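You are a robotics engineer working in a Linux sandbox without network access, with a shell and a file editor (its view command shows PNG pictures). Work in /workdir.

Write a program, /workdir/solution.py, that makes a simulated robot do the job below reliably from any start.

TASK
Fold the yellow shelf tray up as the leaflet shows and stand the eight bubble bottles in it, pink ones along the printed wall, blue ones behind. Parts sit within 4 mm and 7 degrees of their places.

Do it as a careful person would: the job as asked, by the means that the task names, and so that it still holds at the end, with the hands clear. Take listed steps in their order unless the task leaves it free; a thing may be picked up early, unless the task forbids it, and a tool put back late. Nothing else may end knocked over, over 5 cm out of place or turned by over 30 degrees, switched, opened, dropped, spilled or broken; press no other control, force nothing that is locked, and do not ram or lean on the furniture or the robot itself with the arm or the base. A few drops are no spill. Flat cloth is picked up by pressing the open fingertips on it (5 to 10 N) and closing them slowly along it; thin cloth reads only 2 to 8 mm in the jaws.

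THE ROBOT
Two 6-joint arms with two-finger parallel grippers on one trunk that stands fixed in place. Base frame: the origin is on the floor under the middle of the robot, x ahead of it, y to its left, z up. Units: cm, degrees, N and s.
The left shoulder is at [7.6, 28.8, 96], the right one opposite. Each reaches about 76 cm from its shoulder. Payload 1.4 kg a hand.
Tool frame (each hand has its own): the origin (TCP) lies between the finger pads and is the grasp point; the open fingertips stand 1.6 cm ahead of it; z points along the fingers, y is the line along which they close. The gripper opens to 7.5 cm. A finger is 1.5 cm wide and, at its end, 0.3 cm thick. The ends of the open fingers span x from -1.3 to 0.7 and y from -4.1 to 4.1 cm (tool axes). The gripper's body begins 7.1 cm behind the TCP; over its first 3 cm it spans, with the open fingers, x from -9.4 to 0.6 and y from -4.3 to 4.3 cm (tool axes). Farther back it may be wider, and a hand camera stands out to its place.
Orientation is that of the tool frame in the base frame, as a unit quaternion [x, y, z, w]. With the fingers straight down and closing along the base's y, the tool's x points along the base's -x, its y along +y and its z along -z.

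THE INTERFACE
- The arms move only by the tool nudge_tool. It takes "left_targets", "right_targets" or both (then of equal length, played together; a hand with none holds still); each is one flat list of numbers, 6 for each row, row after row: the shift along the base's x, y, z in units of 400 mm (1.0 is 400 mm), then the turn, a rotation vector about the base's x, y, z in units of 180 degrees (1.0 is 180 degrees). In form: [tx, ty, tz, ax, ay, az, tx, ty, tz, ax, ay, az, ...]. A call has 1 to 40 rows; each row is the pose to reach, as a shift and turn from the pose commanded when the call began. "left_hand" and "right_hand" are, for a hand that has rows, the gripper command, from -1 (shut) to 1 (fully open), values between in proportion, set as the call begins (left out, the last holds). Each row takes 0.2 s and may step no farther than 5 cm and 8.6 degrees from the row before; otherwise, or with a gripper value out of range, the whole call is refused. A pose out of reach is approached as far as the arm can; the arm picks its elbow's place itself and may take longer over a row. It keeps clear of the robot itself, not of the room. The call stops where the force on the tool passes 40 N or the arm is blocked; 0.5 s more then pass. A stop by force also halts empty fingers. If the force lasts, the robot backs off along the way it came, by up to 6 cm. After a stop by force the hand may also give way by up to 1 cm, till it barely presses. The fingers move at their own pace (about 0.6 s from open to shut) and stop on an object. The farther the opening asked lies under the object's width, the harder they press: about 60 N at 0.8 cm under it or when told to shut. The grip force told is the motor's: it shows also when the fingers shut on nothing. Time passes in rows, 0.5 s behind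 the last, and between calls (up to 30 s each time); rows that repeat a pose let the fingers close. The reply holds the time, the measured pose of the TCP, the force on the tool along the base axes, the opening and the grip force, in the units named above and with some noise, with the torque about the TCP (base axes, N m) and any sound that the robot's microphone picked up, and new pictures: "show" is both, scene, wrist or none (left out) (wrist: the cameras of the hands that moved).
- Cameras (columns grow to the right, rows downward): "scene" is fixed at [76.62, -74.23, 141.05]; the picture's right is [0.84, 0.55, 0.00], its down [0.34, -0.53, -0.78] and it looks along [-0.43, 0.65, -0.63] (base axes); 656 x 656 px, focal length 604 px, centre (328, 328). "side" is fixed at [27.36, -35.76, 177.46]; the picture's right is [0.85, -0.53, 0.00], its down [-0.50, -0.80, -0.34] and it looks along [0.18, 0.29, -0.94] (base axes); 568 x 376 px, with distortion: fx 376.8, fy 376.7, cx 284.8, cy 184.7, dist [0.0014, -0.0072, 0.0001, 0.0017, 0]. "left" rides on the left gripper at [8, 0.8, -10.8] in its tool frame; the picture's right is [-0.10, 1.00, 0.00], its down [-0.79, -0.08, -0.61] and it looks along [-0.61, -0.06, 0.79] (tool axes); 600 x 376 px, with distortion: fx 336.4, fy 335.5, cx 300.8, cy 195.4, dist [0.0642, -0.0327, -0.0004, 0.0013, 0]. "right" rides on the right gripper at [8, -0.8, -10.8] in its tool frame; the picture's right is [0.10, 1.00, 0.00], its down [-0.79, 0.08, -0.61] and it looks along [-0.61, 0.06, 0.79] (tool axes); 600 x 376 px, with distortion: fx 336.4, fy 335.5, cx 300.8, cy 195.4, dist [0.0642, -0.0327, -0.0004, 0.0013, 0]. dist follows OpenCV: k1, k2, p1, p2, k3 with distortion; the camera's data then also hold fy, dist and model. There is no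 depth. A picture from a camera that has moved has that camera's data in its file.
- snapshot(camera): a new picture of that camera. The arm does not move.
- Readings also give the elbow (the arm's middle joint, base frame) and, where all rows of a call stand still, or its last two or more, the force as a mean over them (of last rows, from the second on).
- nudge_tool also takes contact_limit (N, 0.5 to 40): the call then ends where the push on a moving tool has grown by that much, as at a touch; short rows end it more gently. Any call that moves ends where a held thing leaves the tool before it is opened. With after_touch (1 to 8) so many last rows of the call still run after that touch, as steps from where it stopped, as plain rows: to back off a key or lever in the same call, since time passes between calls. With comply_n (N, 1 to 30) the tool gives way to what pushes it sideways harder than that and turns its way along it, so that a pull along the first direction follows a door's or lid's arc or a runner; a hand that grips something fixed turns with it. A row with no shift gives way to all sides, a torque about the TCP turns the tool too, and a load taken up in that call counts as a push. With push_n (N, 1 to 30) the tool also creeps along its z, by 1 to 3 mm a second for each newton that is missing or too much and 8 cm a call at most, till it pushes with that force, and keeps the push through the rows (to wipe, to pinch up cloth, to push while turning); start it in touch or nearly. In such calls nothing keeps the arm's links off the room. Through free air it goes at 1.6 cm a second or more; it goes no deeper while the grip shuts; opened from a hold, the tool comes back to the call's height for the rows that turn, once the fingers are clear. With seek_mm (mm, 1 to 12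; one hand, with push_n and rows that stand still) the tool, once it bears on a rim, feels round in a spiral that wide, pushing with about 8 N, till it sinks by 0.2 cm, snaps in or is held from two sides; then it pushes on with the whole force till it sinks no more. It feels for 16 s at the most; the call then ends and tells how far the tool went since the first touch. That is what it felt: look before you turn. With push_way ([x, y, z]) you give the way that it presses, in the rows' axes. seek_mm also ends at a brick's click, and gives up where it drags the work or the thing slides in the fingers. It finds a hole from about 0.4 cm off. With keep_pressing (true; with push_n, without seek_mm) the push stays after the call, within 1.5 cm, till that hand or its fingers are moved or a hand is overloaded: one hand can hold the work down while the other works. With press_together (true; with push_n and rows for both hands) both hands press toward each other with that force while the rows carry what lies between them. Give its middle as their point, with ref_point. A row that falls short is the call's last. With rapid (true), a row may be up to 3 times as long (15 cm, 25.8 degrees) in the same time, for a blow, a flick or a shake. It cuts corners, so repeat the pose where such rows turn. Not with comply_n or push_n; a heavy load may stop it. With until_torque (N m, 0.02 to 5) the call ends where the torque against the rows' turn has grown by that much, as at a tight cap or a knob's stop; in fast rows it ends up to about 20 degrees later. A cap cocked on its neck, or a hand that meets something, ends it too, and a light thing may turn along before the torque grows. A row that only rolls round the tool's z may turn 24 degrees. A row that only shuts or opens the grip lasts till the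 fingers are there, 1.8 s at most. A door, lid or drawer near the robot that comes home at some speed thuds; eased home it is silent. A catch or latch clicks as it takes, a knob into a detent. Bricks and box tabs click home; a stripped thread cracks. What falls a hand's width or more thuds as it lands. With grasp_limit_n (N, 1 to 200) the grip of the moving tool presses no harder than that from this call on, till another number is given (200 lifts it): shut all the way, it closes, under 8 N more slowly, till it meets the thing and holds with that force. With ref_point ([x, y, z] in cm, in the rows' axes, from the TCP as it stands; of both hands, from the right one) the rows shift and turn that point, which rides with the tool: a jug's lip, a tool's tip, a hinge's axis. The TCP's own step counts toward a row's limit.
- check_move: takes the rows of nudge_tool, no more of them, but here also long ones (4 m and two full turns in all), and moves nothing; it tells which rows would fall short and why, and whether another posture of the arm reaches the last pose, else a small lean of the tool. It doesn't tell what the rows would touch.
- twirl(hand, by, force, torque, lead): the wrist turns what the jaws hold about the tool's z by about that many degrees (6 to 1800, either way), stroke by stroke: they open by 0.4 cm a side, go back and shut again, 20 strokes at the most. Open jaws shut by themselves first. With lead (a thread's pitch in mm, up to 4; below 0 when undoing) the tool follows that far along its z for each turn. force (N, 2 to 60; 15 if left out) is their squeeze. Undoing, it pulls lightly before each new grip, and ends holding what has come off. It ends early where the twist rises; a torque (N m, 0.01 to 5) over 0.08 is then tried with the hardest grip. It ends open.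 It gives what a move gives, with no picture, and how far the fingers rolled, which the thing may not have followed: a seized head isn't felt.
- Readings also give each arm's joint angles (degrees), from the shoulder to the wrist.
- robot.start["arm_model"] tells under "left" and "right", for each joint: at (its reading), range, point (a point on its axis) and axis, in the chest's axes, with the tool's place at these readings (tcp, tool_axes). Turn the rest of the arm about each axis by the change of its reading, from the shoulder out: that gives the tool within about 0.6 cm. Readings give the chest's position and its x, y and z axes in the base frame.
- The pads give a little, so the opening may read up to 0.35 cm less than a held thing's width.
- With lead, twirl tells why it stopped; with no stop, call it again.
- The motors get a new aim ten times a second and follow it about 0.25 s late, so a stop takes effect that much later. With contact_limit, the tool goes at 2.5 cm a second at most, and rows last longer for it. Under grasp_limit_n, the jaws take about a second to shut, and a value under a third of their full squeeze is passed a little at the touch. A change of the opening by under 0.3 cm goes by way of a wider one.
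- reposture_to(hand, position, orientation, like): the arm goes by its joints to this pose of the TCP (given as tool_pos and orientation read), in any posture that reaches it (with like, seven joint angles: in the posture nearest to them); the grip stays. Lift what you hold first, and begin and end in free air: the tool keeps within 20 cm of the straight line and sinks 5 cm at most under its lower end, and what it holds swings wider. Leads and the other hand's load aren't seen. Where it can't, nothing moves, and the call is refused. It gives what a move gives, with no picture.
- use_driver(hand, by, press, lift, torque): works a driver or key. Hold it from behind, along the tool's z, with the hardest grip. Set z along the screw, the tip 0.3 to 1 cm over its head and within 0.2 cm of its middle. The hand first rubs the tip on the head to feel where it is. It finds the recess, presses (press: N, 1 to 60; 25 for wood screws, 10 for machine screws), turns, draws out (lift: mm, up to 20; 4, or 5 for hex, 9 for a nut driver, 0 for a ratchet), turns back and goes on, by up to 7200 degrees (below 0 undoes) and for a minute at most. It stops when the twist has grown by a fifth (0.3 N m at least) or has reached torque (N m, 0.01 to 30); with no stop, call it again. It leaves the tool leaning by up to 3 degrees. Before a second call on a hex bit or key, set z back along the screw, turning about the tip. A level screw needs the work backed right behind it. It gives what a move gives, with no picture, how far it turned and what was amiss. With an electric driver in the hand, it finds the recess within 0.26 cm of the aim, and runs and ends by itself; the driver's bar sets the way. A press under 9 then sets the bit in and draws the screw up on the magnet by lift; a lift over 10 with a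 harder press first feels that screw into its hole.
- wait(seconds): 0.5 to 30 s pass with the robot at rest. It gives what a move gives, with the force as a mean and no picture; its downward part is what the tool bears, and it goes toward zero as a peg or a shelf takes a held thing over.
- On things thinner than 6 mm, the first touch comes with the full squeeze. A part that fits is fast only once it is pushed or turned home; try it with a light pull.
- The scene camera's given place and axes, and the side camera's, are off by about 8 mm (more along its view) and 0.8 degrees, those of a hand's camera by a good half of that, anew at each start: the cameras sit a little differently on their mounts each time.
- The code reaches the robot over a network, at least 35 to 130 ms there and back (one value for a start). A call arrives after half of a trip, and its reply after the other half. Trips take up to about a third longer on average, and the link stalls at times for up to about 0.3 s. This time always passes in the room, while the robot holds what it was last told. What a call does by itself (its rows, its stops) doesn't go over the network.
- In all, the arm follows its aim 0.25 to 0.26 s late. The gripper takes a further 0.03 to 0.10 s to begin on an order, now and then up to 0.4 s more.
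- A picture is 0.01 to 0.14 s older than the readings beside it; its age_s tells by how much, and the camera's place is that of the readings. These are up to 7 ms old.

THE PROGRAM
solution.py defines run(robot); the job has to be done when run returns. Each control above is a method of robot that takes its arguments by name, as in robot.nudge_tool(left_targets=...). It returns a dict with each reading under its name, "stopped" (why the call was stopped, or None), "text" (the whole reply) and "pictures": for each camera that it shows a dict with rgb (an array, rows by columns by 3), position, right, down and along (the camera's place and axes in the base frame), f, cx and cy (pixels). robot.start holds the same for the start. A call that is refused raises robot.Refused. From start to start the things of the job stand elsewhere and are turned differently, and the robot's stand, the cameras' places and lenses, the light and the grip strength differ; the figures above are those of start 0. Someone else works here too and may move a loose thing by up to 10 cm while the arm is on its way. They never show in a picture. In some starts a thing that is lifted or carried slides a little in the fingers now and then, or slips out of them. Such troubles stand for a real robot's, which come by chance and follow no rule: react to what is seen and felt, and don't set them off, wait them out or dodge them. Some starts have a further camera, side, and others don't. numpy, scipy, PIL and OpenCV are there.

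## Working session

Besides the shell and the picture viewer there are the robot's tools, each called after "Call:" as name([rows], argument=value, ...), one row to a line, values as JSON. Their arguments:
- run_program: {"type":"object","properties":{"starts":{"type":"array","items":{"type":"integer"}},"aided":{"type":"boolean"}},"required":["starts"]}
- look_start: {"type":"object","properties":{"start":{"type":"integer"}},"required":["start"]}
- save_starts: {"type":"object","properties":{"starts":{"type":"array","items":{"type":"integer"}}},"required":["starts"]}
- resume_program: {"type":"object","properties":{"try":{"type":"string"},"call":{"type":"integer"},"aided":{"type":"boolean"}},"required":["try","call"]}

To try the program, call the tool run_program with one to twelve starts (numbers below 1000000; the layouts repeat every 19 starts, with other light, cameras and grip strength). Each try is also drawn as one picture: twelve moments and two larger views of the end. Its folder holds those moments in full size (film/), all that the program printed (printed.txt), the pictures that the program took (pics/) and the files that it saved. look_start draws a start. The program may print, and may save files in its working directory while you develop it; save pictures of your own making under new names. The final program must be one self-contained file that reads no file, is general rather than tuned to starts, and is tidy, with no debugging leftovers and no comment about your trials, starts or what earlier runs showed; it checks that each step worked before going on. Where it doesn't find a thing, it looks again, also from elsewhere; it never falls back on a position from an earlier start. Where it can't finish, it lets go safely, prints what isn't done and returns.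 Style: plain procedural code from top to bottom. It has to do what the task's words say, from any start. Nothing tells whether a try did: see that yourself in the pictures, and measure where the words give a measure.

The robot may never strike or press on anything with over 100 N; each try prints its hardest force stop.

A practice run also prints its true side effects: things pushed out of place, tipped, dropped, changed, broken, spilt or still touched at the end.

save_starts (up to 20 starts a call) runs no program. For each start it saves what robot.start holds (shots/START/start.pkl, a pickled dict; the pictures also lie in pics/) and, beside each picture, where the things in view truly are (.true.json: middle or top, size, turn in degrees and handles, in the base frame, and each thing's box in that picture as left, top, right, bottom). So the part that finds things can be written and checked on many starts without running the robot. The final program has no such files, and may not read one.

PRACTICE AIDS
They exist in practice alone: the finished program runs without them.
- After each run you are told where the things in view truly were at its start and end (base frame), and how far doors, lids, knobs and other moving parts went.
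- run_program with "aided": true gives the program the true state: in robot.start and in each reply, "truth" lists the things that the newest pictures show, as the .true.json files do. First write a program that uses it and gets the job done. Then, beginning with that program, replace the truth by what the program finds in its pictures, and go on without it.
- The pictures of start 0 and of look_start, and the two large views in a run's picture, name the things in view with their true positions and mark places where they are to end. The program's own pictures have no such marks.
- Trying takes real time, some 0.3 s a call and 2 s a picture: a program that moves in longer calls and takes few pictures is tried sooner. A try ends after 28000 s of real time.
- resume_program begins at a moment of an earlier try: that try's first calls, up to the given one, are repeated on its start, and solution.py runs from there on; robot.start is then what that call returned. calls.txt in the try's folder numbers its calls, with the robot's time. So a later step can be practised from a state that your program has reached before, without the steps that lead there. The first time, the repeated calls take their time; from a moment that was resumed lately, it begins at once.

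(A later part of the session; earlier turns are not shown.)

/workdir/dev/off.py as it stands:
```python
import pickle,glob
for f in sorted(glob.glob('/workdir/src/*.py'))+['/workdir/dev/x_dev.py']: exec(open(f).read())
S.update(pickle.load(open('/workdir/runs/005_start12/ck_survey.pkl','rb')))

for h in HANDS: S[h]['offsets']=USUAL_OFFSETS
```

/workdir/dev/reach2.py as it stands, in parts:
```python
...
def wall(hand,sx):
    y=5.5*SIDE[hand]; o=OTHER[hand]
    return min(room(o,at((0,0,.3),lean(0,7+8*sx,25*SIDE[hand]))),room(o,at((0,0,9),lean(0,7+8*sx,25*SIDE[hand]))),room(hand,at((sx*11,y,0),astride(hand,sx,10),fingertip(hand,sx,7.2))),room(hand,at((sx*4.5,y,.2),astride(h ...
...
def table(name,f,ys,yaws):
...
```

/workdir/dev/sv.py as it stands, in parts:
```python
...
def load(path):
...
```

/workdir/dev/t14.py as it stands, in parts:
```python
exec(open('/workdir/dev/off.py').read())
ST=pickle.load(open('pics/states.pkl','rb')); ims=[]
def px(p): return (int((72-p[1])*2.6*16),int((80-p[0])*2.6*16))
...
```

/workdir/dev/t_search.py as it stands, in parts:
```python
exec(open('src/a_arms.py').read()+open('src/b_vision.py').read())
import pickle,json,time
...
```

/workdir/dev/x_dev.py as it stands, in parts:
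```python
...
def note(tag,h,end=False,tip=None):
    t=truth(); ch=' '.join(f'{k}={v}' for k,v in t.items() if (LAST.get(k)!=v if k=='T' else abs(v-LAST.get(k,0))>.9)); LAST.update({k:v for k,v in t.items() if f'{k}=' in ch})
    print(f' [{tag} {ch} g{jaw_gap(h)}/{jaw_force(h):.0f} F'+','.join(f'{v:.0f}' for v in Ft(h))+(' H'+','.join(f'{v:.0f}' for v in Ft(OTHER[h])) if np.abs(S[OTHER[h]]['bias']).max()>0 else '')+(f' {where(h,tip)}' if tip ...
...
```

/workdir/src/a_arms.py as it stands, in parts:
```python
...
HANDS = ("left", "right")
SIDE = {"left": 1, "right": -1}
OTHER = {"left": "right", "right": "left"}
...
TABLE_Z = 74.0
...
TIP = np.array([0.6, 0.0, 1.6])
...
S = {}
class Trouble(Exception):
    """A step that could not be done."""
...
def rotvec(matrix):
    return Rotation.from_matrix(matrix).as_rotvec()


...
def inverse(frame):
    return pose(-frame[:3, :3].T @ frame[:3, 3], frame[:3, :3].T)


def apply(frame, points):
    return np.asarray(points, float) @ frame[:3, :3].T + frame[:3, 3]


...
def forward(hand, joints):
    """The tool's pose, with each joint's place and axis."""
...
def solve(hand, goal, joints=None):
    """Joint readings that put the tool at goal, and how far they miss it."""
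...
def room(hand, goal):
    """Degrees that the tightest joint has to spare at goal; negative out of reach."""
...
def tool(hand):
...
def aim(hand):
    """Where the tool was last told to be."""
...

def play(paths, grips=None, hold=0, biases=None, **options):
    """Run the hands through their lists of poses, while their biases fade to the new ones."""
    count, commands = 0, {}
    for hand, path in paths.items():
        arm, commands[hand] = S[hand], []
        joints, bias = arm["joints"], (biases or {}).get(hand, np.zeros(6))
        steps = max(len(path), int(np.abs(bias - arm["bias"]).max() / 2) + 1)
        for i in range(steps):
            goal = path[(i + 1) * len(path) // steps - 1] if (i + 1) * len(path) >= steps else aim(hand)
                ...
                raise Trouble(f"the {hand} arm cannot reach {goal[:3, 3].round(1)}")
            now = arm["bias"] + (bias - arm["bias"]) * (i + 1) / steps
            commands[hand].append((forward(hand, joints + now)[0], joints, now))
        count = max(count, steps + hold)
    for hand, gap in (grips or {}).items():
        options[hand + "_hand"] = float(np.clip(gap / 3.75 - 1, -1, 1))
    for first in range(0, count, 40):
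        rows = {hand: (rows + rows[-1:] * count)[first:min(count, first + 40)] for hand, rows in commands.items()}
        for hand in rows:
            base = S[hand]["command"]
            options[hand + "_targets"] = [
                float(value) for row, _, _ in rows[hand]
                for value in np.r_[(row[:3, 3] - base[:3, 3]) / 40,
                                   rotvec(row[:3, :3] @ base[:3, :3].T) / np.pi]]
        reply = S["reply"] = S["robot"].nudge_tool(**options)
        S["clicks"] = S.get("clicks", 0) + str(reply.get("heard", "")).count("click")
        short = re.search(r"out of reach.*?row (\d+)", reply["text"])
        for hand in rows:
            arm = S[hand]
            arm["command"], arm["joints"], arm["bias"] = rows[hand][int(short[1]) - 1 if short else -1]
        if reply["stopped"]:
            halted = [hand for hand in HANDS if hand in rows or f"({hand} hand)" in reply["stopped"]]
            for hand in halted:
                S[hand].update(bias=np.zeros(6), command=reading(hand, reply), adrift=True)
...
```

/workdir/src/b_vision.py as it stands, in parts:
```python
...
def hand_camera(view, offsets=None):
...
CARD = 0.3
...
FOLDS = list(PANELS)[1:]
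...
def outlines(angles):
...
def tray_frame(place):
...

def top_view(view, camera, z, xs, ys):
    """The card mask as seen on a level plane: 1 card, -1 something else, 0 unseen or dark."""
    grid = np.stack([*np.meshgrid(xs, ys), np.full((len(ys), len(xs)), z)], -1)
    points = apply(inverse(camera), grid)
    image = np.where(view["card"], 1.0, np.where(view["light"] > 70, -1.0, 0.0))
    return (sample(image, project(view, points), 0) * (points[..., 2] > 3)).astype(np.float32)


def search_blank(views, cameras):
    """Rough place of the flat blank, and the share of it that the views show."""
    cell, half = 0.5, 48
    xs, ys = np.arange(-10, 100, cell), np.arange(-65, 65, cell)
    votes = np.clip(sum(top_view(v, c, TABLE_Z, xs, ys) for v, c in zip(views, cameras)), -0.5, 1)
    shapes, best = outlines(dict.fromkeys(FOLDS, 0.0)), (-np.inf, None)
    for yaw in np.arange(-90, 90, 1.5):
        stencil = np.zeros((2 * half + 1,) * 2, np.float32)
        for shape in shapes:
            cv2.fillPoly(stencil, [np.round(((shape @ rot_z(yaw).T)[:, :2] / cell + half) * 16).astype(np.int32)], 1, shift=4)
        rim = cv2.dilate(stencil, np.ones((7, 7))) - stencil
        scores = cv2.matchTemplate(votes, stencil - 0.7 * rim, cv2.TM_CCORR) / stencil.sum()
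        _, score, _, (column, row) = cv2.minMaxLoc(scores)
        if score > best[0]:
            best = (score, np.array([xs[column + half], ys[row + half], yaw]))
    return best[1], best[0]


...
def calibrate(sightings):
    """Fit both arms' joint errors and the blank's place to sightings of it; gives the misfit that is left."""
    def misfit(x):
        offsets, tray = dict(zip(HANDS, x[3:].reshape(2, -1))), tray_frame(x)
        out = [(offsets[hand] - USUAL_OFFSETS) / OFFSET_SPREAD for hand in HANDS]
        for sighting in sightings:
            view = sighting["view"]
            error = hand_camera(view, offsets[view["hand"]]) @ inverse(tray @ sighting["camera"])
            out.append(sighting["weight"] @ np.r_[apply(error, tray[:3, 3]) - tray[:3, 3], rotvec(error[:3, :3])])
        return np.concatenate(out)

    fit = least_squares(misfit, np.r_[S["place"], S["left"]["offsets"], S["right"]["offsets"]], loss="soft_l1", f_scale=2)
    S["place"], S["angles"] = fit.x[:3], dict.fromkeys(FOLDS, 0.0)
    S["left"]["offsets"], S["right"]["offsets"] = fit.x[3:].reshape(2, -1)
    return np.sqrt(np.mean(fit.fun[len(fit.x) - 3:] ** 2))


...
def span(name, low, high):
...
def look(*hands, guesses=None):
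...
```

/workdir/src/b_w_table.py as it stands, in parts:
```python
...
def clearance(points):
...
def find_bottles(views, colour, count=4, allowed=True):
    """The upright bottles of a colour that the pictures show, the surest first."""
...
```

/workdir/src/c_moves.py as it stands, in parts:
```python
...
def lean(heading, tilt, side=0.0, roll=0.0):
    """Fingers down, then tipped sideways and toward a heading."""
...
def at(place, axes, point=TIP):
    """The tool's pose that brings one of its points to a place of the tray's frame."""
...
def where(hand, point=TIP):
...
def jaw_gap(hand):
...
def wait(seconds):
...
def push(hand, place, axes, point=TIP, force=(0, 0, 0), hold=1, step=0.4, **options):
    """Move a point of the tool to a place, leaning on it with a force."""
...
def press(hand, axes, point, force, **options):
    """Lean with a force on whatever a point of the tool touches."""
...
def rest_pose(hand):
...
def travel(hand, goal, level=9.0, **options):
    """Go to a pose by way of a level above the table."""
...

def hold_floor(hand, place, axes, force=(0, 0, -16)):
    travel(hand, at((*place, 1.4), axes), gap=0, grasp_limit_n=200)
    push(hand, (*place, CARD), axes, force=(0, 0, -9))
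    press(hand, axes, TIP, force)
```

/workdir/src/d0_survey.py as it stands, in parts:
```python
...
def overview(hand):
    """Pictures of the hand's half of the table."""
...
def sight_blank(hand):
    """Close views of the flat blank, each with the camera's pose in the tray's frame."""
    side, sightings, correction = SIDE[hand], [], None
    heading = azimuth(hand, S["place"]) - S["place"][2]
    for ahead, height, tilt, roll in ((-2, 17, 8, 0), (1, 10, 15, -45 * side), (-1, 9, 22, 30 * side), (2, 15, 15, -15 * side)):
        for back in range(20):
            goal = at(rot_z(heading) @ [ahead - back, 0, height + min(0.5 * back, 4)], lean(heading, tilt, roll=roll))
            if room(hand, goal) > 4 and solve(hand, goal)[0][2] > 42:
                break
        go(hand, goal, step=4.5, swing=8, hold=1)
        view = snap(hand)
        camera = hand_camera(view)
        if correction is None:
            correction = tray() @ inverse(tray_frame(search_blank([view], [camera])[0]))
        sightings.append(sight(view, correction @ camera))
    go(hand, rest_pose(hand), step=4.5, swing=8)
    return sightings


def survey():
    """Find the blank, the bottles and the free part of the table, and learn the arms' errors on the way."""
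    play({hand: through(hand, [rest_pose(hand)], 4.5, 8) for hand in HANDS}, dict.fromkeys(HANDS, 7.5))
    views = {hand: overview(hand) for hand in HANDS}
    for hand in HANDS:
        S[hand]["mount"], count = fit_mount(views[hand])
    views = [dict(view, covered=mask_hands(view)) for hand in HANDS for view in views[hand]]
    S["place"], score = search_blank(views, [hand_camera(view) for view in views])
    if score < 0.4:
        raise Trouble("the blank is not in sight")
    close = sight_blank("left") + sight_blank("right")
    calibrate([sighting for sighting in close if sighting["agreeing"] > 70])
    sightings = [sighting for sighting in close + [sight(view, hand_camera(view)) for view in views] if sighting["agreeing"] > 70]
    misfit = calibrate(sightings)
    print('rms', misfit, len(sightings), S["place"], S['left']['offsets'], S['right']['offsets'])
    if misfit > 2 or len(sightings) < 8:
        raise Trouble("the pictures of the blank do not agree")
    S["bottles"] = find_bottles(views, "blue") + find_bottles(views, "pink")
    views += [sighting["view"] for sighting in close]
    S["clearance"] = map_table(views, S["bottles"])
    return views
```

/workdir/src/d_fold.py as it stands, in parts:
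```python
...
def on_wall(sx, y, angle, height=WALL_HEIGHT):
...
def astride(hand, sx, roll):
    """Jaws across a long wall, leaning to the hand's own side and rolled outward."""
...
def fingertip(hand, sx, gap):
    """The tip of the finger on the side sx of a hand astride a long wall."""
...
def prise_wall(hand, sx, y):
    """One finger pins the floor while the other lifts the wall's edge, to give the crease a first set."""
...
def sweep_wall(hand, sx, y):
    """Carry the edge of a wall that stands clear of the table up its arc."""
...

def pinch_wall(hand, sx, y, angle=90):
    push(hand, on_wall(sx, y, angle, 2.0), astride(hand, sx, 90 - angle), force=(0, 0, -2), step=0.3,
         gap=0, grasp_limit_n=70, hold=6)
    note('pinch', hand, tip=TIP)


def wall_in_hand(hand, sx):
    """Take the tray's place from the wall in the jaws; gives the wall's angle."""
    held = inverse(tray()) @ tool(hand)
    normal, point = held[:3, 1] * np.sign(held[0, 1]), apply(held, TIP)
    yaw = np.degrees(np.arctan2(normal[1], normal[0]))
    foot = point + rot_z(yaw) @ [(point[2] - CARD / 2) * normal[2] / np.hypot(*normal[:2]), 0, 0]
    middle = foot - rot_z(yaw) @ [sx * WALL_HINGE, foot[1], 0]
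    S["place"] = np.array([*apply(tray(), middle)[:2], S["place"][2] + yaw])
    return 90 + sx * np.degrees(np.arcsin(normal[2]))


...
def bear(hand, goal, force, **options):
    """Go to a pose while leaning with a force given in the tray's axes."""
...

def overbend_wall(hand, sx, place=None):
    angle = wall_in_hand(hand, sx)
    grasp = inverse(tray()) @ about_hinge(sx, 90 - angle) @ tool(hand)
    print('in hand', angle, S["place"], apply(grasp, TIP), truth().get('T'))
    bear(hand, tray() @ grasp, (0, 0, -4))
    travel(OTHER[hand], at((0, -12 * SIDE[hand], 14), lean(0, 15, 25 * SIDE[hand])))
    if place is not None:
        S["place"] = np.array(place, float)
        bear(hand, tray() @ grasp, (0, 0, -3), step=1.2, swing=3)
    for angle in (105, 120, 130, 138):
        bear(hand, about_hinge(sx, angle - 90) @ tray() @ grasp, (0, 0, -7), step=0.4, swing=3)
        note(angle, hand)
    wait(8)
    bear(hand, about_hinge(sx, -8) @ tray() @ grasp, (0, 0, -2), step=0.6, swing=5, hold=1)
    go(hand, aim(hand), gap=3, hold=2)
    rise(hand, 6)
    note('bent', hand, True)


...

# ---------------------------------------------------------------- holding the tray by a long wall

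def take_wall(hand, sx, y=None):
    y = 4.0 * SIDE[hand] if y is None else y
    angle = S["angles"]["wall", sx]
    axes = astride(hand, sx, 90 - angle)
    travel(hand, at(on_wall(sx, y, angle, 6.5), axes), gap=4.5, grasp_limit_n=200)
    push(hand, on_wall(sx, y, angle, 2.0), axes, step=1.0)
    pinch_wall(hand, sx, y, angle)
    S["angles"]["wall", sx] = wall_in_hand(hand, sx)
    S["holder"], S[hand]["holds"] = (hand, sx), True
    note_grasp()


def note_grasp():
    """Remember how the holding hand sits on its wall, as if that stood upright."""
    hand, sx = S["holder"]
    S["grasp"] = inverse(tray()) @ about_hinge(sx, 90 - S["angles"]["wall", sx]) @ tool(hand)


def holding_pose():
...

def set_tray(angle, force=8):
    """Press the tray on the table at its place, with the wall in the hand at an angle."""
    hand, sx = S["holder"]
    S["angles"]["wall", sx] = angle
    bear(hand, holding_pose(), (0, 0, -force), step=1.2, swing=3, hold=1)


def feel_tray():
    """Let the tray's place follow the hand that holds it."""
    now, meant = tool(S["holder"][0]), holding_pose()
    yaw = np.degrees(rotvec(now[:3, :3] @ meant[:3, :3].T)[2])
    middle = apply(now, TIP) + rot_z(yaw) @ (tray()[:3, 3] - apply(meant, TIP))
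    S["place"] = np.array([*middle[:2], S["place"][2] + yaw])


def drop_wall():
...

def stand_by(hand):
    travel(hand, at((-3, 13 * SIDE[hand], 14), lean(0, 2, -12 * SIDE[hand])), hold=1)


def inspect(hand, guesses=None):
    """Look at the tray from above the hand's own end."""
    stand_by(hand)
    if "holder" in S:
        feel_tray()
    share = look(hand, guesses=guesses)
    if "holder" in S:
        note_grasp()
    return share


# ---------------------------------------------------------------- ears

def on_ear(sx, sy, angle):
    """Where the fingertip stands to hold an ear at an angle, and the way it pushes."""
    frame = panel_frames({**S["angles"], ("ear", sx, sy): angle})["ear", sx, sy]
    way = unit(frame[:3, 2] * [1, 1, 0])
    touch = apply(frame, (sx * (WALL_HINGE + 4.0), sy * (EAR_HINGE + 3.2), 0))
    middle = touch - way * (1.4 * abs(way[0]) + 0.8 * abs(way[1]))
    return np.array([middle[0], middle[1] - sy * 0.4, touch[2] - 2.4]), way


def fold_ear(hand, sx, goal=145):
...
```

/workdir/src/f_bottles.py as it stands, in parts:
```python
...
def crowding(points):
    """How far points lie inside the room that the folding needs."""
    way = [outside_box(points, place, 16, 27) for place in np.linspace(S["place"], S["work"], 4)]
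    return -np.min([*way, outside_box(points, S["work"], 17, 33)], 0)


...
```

View /workdir/pics/a.png

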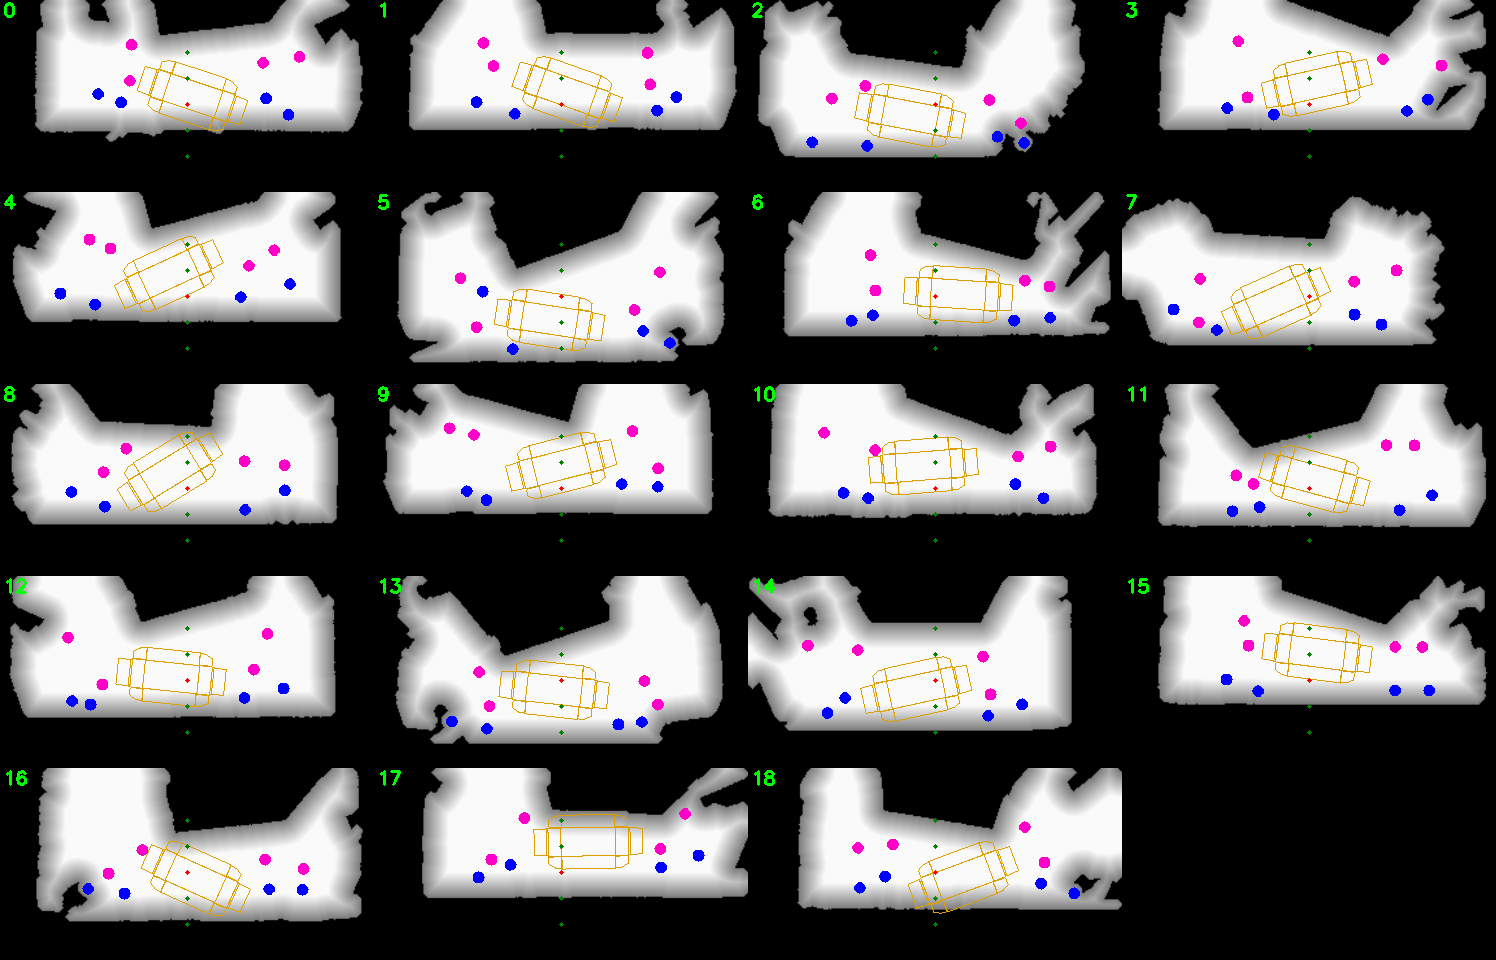

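```bash
cd /workdir; python3 - <<'E'
p='src/a_arms.py'; s=open(p).read()
s=s.replace('''        for hand in rows:
            base = S[hand]["command"]
            options[hand + "_targets"] = [
                float(value) for row, _, _ in rows[hand]
                for value in np.r_[(row[:3, 3] - base[:3, 3]) / 40,
                                   rotvec(row[:3, :3] @ base[:3, :3].T) / np.pi]]
''','''        for hand in rows:
            options[hand + "_targets"] = targets(hand, [row for row, _, _ in rows[hand]])
''')
s=s.replace('''def play(paths''','''def targets(hand, commands):
    base = S[hand]["command"]
    rows = [np.r_[(row[:3, 3] - base[:3, 3]) / 40, rotvec(row[:3, :3] @ base[:3, :3].T) / np.pi] for row in commands]
    return np.concatenate(rows).tolist()


def allowed(hand, *goals):
    """Whether the robot would let the arm take these poses, for all that its own body is near."""
    commands = [forward(hand, solve(hand, goal)[0])[0] for goal in goals]
    return "fall short" not in S["robot"].check_move(**{hand + "_targets": targets(hand, commands)})["text"]


def play(paths''')
s=s.replace('''S["clicks"] = S.get("clicks", 0) + str''','''S["clicks"] += str''')
open(p,'w').write(s)

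p='src/b_vision.py'; s=open(p).read()
s=s.replace('''def search_blank(views, cameras):
    """Rough place of the flat blank, and the share of it that the views show."""
    cell, half = 0.5, 48
    xs, ys = np.arange(-10, 100, cell), np.arange(-65, 65, cell)
    votes = np.clip(sum(top_view(v, c, TABLE_Z, xs, ys) for v, c in zip(views, cameras)), -0.5, 1)
    shapes, best = outlines(dict.fromkeys(FOLDS, 0.0)), (-np.inf, None)
''','''def search_tray(views):
    """Rough place of the tray as it is folded now, and the share of it that the views show."""
    cell, half = 0.5, 48
    xs, ys = np.arange(-10, 100, cell), np.arange(-65, 65, cell)
    shapes, best = outlines(S["angles"]), (-np.inf, None)
    level = TABLE_Z + np.concatenate(shapes)[:, 2].mean()
    votes = np.clip(sum(top_view(view, level, xs, ys) for view in views), -0.5, 1)
''')
s=s.replace('''def top_view(view, camera, z, xs, ys):''','''def top_view(view, z, xs, ys):''').replace('''    points = apply(inverse(camera), grid)
    image = np.where(view["card"]''','''    points = apply(inverse(hand_camera(view)), grid)
    image = np.where(view["card"]''')
s=s.replace('''    S["place"], S["angles"] = fit.x[:3], dict.fromkeys(FOLDS, 0.0)
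''','''    S["place"] = fit.x[:3]
''')
open(p,'w').write(s)

p='src/c_moves.py'; s=open(p).read()
i=s.index('def hold_floor')
s=s[:i]+'''def stand_by(hand):
    travel(hand, at((-3, 13 * SIDE[hand], 14), lean(0, 2, -12 * SIDE[hand])), hold=1)


def let_go():
    """Open the jaws and bring both hands to rest."""
    S.pop("holder", None)
    for hand in HANDS:
        S[hand]["holds"] = False
    play({hand: [aim(hand)] for hand in HANDS}, {hand: jaw_gap(hand) + 2.5 for hand in HANDS}, hold=3)
    for hand in sorted(HANDS, key=lambda hand: -tool(hand)[2, 3]):
        travel(hand, rest_pose(hand))


def persist(step, *arguments):
    """Do a step; where it goes wrong, let go and begin it anew from what is seen then."""
    for tries_left in (4, 3, 2, 1, 0):
        try:
            return step(*arguments)
        except Trouble as trouble:
            print("\\nRETRY", step.__name__, arguments, trouble)
            if not tries_left:
                raise
            let_go()
'''
open(p,'w').write(s)

p='src/d0_survey.py'; s=open(p).read()
s=s.replace('search_blank([view], [camera])','search_tray([view])').replace('search_blank(views, [hand_camera(view) for view in views])','search_tray(views)')
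s=s.replace('''    S["bottles"] = find_bottles(views, "blue") + find_bottles(views, "pink")
    views += [sighting["view"] for sighting in close]
''','''    views += [sighting["view"] for sighting in close]
    S["bottles"] = find_bottles(views, "blue") + find_bottles(views, "pink")
''')
s+='''

def find_tray():
    """Look for the tray all over the table."""
    let_go()
    S["place"], score = search_tray(overview("left") + overview("right"))
    if score < 0.4:
        raise Trouble("the tray is not in sight")


def inspect(hand, guesses=None):
    """Look at the tray from above the hand's own end, and search for it if it is not there."""
    for _ in range(3):
        stand_by(hand)
        if "holder" in S:
            feel_tray()
        angles = dict(S["angles"])
        if look(hand, guesses=guesses) > 0.35:
            if "holder" in S:
                note_grasp()
            return
        S["angles"], held = angles, "holder" in S
        find_tray()
        if held:
            break
    raise Trouble("the tray does not look as it should")
'''
open(p,'w').write(s)

p='src/d_fold.py'; s=open(p).read()
i=s.index('def overbend_wall'); j=s.index('# ---------------------------------------------------------------- holding the tray')
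s=s[:i]+'''def holder_axes(hand, sx):
    """How the other hand leans while it holds the floor for a hand that raises a wall."""
    choices = [lean(0, tilt + 8 * sx, 25 * SIDE[hand]) for tilt in (7, 12, 17, 22, 27)]
    return max(choices, key=lambda axes: min(15, *(room(OTHER[hand], at((0, 0, z), axes)) for z in (0, 9))))


def hold_floor(hand, axes, force):
    travel(hand, at((0, 0, 1.4), axes), gap=0, grasp_limit_n=200)
    push(hand, (0, 0, CARD), axes, force=(0, 0, -9))
    press(hand, axes, TIP, force)


def lift_wall(hand, sx):
    """Bring a wall that still lies low upright and into the jaws, while the other hand holds the floor."""
    name, y, place = ("wall", sx), 5.5 * SIDE[hand], S["place"]
    hold_floor(OTHER[hand], holder_axes(hand, sx), (4 * sx, 0, -15))
    for _ in range(8):
        travel(hand, at((sx * 8, y, 6), astride(hand, sx, 5)), level=18 if where(hand)[2] > 15 else 6, gap=7.2, hold=1)
        if look(hand, guesses=span(name, 0, 45)) < 0.35 or np.linalg.norm((S["place"] - place)[:2]) > 2.5:
            raise Trouble("the tray has moved")
        if S["angles"][name] > 15:
            break
        prise_wall(hand, sx, y)
    sweep_wall(hand, sx, y)
    pinch_wall(hand, sx, y, 90)
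    travel(OTHER[hand], at((0, -12 * SIDE[hand], 14), lean(0, 15, 25 * SIDE[hand])))


def raise_wall(hand, sx):
    """Raise a long wall, bring the tray to where the arm has room, and bend the wall on until it stays upright."""
    name = ("wall", sx)
    inspect(hand, span(name, 0, 110))
    if S["angles"][name] < 45:
        lift_wall(hand, sx)
    else:
        take_wall(hand, sx, 5.5)
    move_tray(S["bending place"])
    for angle in (105, 120, 132, 140, 147):
        set_tray(angle, 7, step=0.4)
        note(angle, hand)
    wait(8)
    drop_wall()
    inspect(hand, span(name, 0, 110))
    if S["angles"][name] < 78:
        raise Trouble("a long wall did not stay up")


def free_margin(place, points):
    """How far the table stays free round some points of a tray at a place, up to what is needed."""
    return min(3.0, clearance(apply(tray_frame(place), np.c_[points, np.zeros(len(points))])).min())


def roomiest(y, yaw, points):
    """The place for the tray, within the arms' best reach, that leaves these points the most free table."""
    places = [np.array([x, y, yaw], float) for x in range(36, 45)]
    return max(places, key=lambda place: free_margin(place, points) - 0.1 * abs(place[0] - 41))


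def plan_walls():
    """Choose the hand that raises the walls, the wall to begin with, and where to do the rest."""
    plans = []
    for hand in HANDS:
        for sx in (-1, 1):
            side, y = SIDE[hand], 5.5 * SIDE[hand]
            poses = [at((sx * 8, y, 8), astride(hand, sx, 5)),
                     at((sx * 11, y, 0), astride(hand, sx, 10), fingertip(hand, sx, 7.2)),
                     at((sx * 4.5, y, 0.2), astride(hand, sx, -21), fingertip(hand, -sx, 6))]
            holding = at((0, 0, 0), holder_axes(hand, sx))
            spare = min(room(OTHER[hand], holding), *(room(hand, goal) for goal in poses))
            flat = [(-sx * x, sy * y) for x, y in ((11.5, 5.5), (10.2, 12.7), (8.5, 15.2), (5, 21), (-5, 11)) for sy in (1, -1)]
            place = roomiest(-4 * side, 17 * side, flat)
            margins = [free_margin(stop, flat) for stop in np.linspace(S["place"], place, 5)]
            score = min(spare, 18) / 3 + 2 * free_margin(S["place"], [(sx * 11.5, y)]) + margins[-1] + np.mean(margins)
            score -= 20 * (not allowed(hand, *poses)) + abs(place[2] - S["place"][2]) / 40
            print(hand, sx, round(spare), place, np.round(margins,1), round(score,1))
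            plans.append((score, hand, sx, place))
    _, hand, sx, S["bending place"] = max(plans, key=lambda plan: plan[0])
    S["work"] = roomiest(0, 0, [(sx * x, sy * y) for x, y in ((9, 14), (7, 24)) for sx in (1, -1) for sy in (1, -1)])
    return hand, sx


'''+s[j:]
i=s.index('def pinch_wall'); j=s.index('def wall_in_hand')
s=s[:i]+'''def pinch_wall(hand, sx, y, angle):
    push(hand, on_wall(sx, y, angle, 2.0), astride(hand, sx, 90 - angle), force=(0, 0, -2), step=0.3,
         gap=0, grasp_limit_n=70, hold=6)
    note('pinch', hand, tip=TIP)
    if not 0.08 < jaw_gap(hand) < 0.8:
        raise Trouble("the wall is not in the jaws")
    S["angles"]["wall", sx] = wall_in_hand(hand, sx)
    S["holder"], S[hand]["holds"] = (hand, sx), True
    note_grasp()


'''+s[j:]
i=s.index('def take_wall'); j=s.index('def note_grasp')
s=s[:i]+'''def take_wall(hand, sx, out=4.0):
    y, angle = out * SIDE[hand], S["angles"]["wall", sx]
    axes = astride(hand, sx, 90 - angle)
    travel(hand, at(on_wall(sx, y, angle, 6.5), axes), gap=4.5, grasp_limit_n=200)
    push(hand, on_wall(sx, y, angle, 2.0), axes, step=1.0)
    pinch_wall(hand, sx, y, angle)


'''+s[j:]
i=s.index('def set_tray'); j=s.index('def feel_tray')
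s=s[:i]+'''def set_tray(angle, force=8, step=1.2):
    """Press the tray on the table at its place, with the wall in the hand at an angle."""
    hand, sx = S["holder"]
    S["angles"]["wall", sx] = angle
    bear(hand, holding_pose(), (0, 0, -force), step=step, swing=3, hold=1)


def move_tray(place):
    set_tray(88, 3)
    S["place"] = np.array(place, float)
    set_tray(88, 3)


'''+s[j:]
s=s.replace('''    feel_tray()
    set_tray(82, force=1)
''','''    set_tray(87, 2, step=0.6)
    feel_tray()
''')
i=s.index('def stand_by'); j=s.index('# ---------------------------------------------------------------- ears')
s=s[:i]+s[j:]
open(p,'w').write(s)

p='src/f_bottles.py'; s=open(p).read()
s=s.replace('''np.linspace(S["place"], S["work"], 4)]''','''np.linspace(S["place"], S["bending place"], 4)]''')
open(p,'w').write(s)
E
cat > dev/t15.py <<'E'
exec(open('/workdir/dev/off.py').read())
ST=pickle.load(open('pics/states.pkl','rb')); ims=[]
def allowed(h,*g): return min(p[0,3] for p in g)>23.5
def px(p): return (int((72-p[1])*2.6*16),int((80-p[0])*2.6*16))
P=print
for n in range(19):
    S.update(ST[n]); c=S['clearance'][::-1,::-1]; print=lambda *a:None
    h,sx=plan_walls(); print=P
    im=cv2.resize(np.dstack([np.where(c>0,120+np.minimum(c,10)*13,0)]*3).astype('u1'),None,fx=1.3,fy=1.3)
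    A=dict.fromkeys(FOLDS,0.)
    for pl,col,ch in ((S['place'],(0,160,220),None),(S['bending place'],(0,140,0),sx),(S['work'],(0,0,200),-sx)):
        if ch: A['wall',ch]=90
        for o in outlines(A): cv2.polylines(im,[np.array([px(p) for p in apply(tray_frame(pl),o)])],True,col,1,shift=4)
    for b in S['bottles']: cv2.circle(im,px(b['at']),int(2.1*2.6*16),(255,0,0) if b['colour']=='blue' else (200,0,255),-1 if crowding(b['at'])>0 else 1,shift=4)
    cv2.putText(im,f'{n} {h} {sx}',(3,186),0,.6,(0,255,0),2); ims.append(im)
    print(n,h,sx,S['bending place'],S['work'])
ims.append(ims[0]*0)
cv2.imwrite('pics/a.png',np.vstack([np.hstack(ims[i:i+4]) for i in range(0,20,4)]))
E
python3 dev/t15.py
```

```text
0 left -1 [41. -4. 17.] [42.  0.  0.]
1 left -1 [41. -4. 17.] [42.  0.  0.]
2 right -1 [ 40.   4. -17.] [41.  0.  0.]
3 left -1 [41. -4. 17.] [42.  0.  0.]
4 left -1 [41. -4. 17.] [42.  0.  0.]
5 right 1 [ 40.   4. -17.] [39.  0.  0.]
6 right -1 [ 41.   4. -17.] [41.  0.  0.]
7 left 1 [41. -4. 17.] [41.  0.  0.]
8 left 1 [42. -4. 17.] [41.  0.  0.]
9 left -1 [41. -4. 17.] [42.  0.  0.]
10 left -1 [41. -4. 17.] [42.  0.  0.]
11 right 1 [ 42.   4. -17.] [41.  0.  0.]
12 right -1 [ 41.   4. -17.] [41.  0.  0.]
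13 right 1 [ 40.   4. -17.] [39.  0.  0.]
14 left -1 [41. -4. 17.] [41.  0.  0.]
15 right -1 [ 41.   4. -17.] [42.  0.  0.]
16 right -1 [ 40.   4. -17.] [41.  0.  0.]
17 left -1 [41. -4. 17.] [42.  0.  0.]
18 left 1 [42. -4. 17.] [41.  0.  0.]
```

View /workdir/pics/a.png

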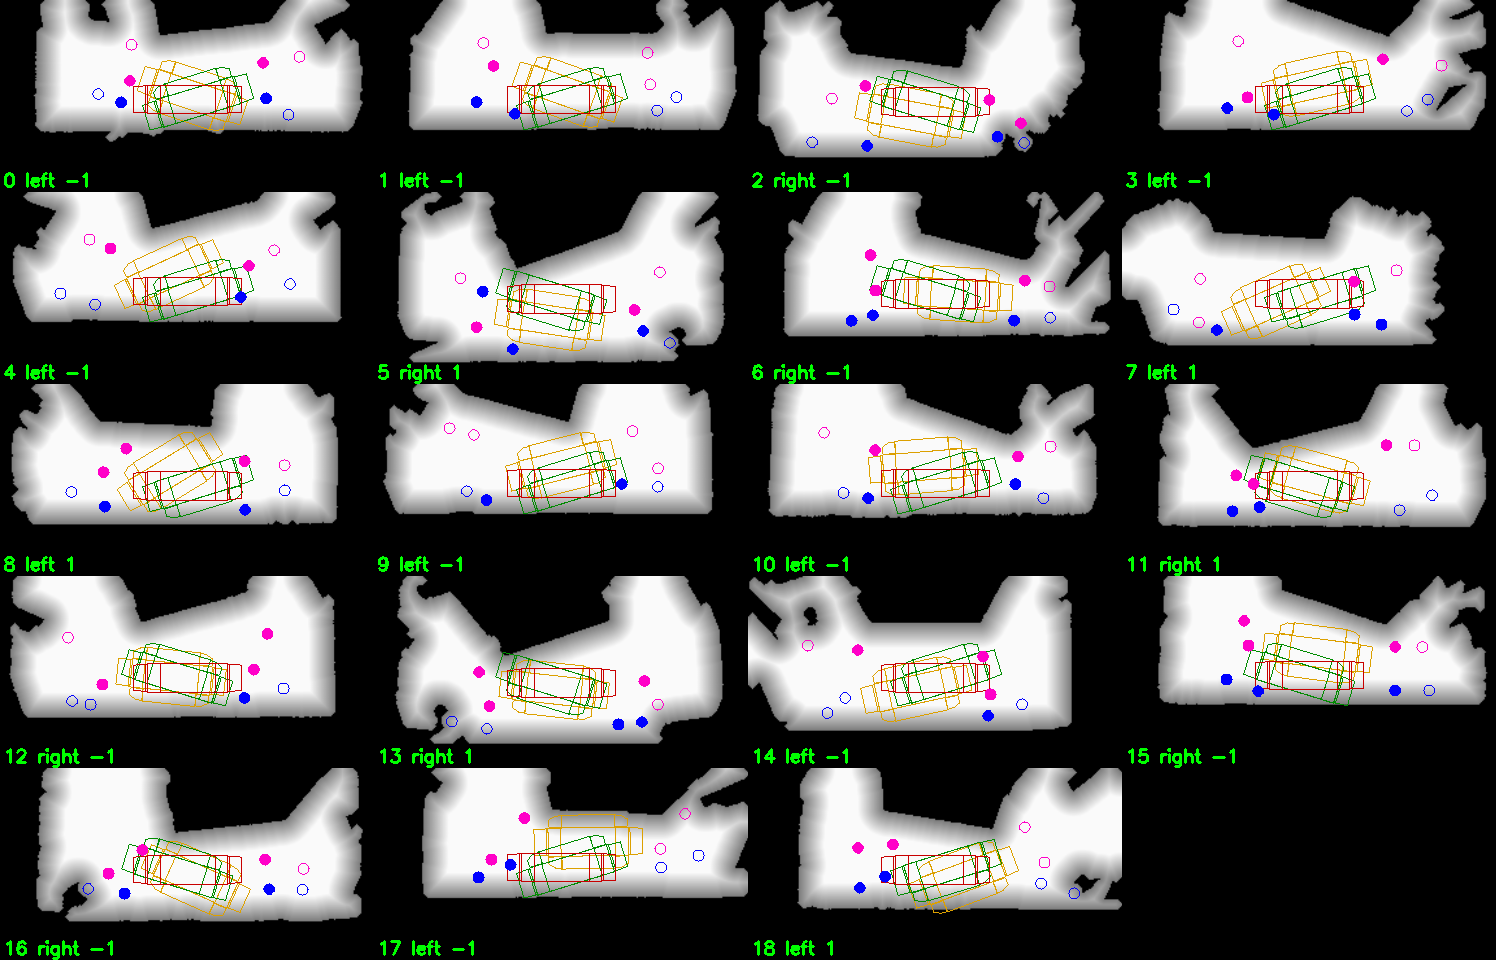

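```bash
cd /workdir; python3 - <<'E'
p='src/d_fold.py'; s=open(p).read()
s=s.replace('''((11.5, 5.5), (10.2, 12.7), (8.5, 15.2), (5, 21), (-5, 11)) for sy in (1, -1)]''','''((11.5, 5.5), (10.2, 12.7), (8.5, 15.2), (5, 21), (-5, 21), (-5.5, 15)) for sy in (1, -1)]''')
s=s.replace("+ margins[-1] + np.mean(margins)","+ margins[-1] + 2 * np.mean(margins)")
open(p,'w').write(s)
E
python3 dev/t15.py
```

```text
0 left -1 [43. -4. 17.] [42.  0.  0.]
1 left -1 [44. -4. 17.] [42.  0.  0.]
2 right -1 [ 40.   4. -17.] [41.  0.  0.]
3 left -1 [44. -4. 17.] [42.  0.  0.]
4 left -1 [44. -4. 17.] [42.  0.  0.]
5 right 1 [ 37.   4. -17.] [39.  0.  0.]
6 right -1 [ 41.   4. -17.] [41.  0.  0.]
7 left 1 [41. -4. 17.] [41.  0.  0.]
8 left -1 [41. -4. 17.] [41.  0.  0.]
9 left -1 [44. -4. 17.] [42.  0.  0.]
10 left -1 [43. -4. 17.] [42.  0.  0.]
11 right -1 [ 40.   4. -17.] [41.  0.  0.]
12 right -1 [ 41.   4. -17.] [41.  0.  0.]
13 right 1 [ 36.   4. -17.] [39.  0.  0.]
14 left -1 [41. -4. 17.] [41.  0.  0.]
15 right -1 [ 44.   4. -17.] [42.  0.  0.]
16 right -1 [ 40.   4. -17.] [41.  0.  0.]
17 left -1 [44. -4. 17.] [42.  0.  0.]
18 right 1 [ 42.   4. -17.] [41.  0.  0.]
```

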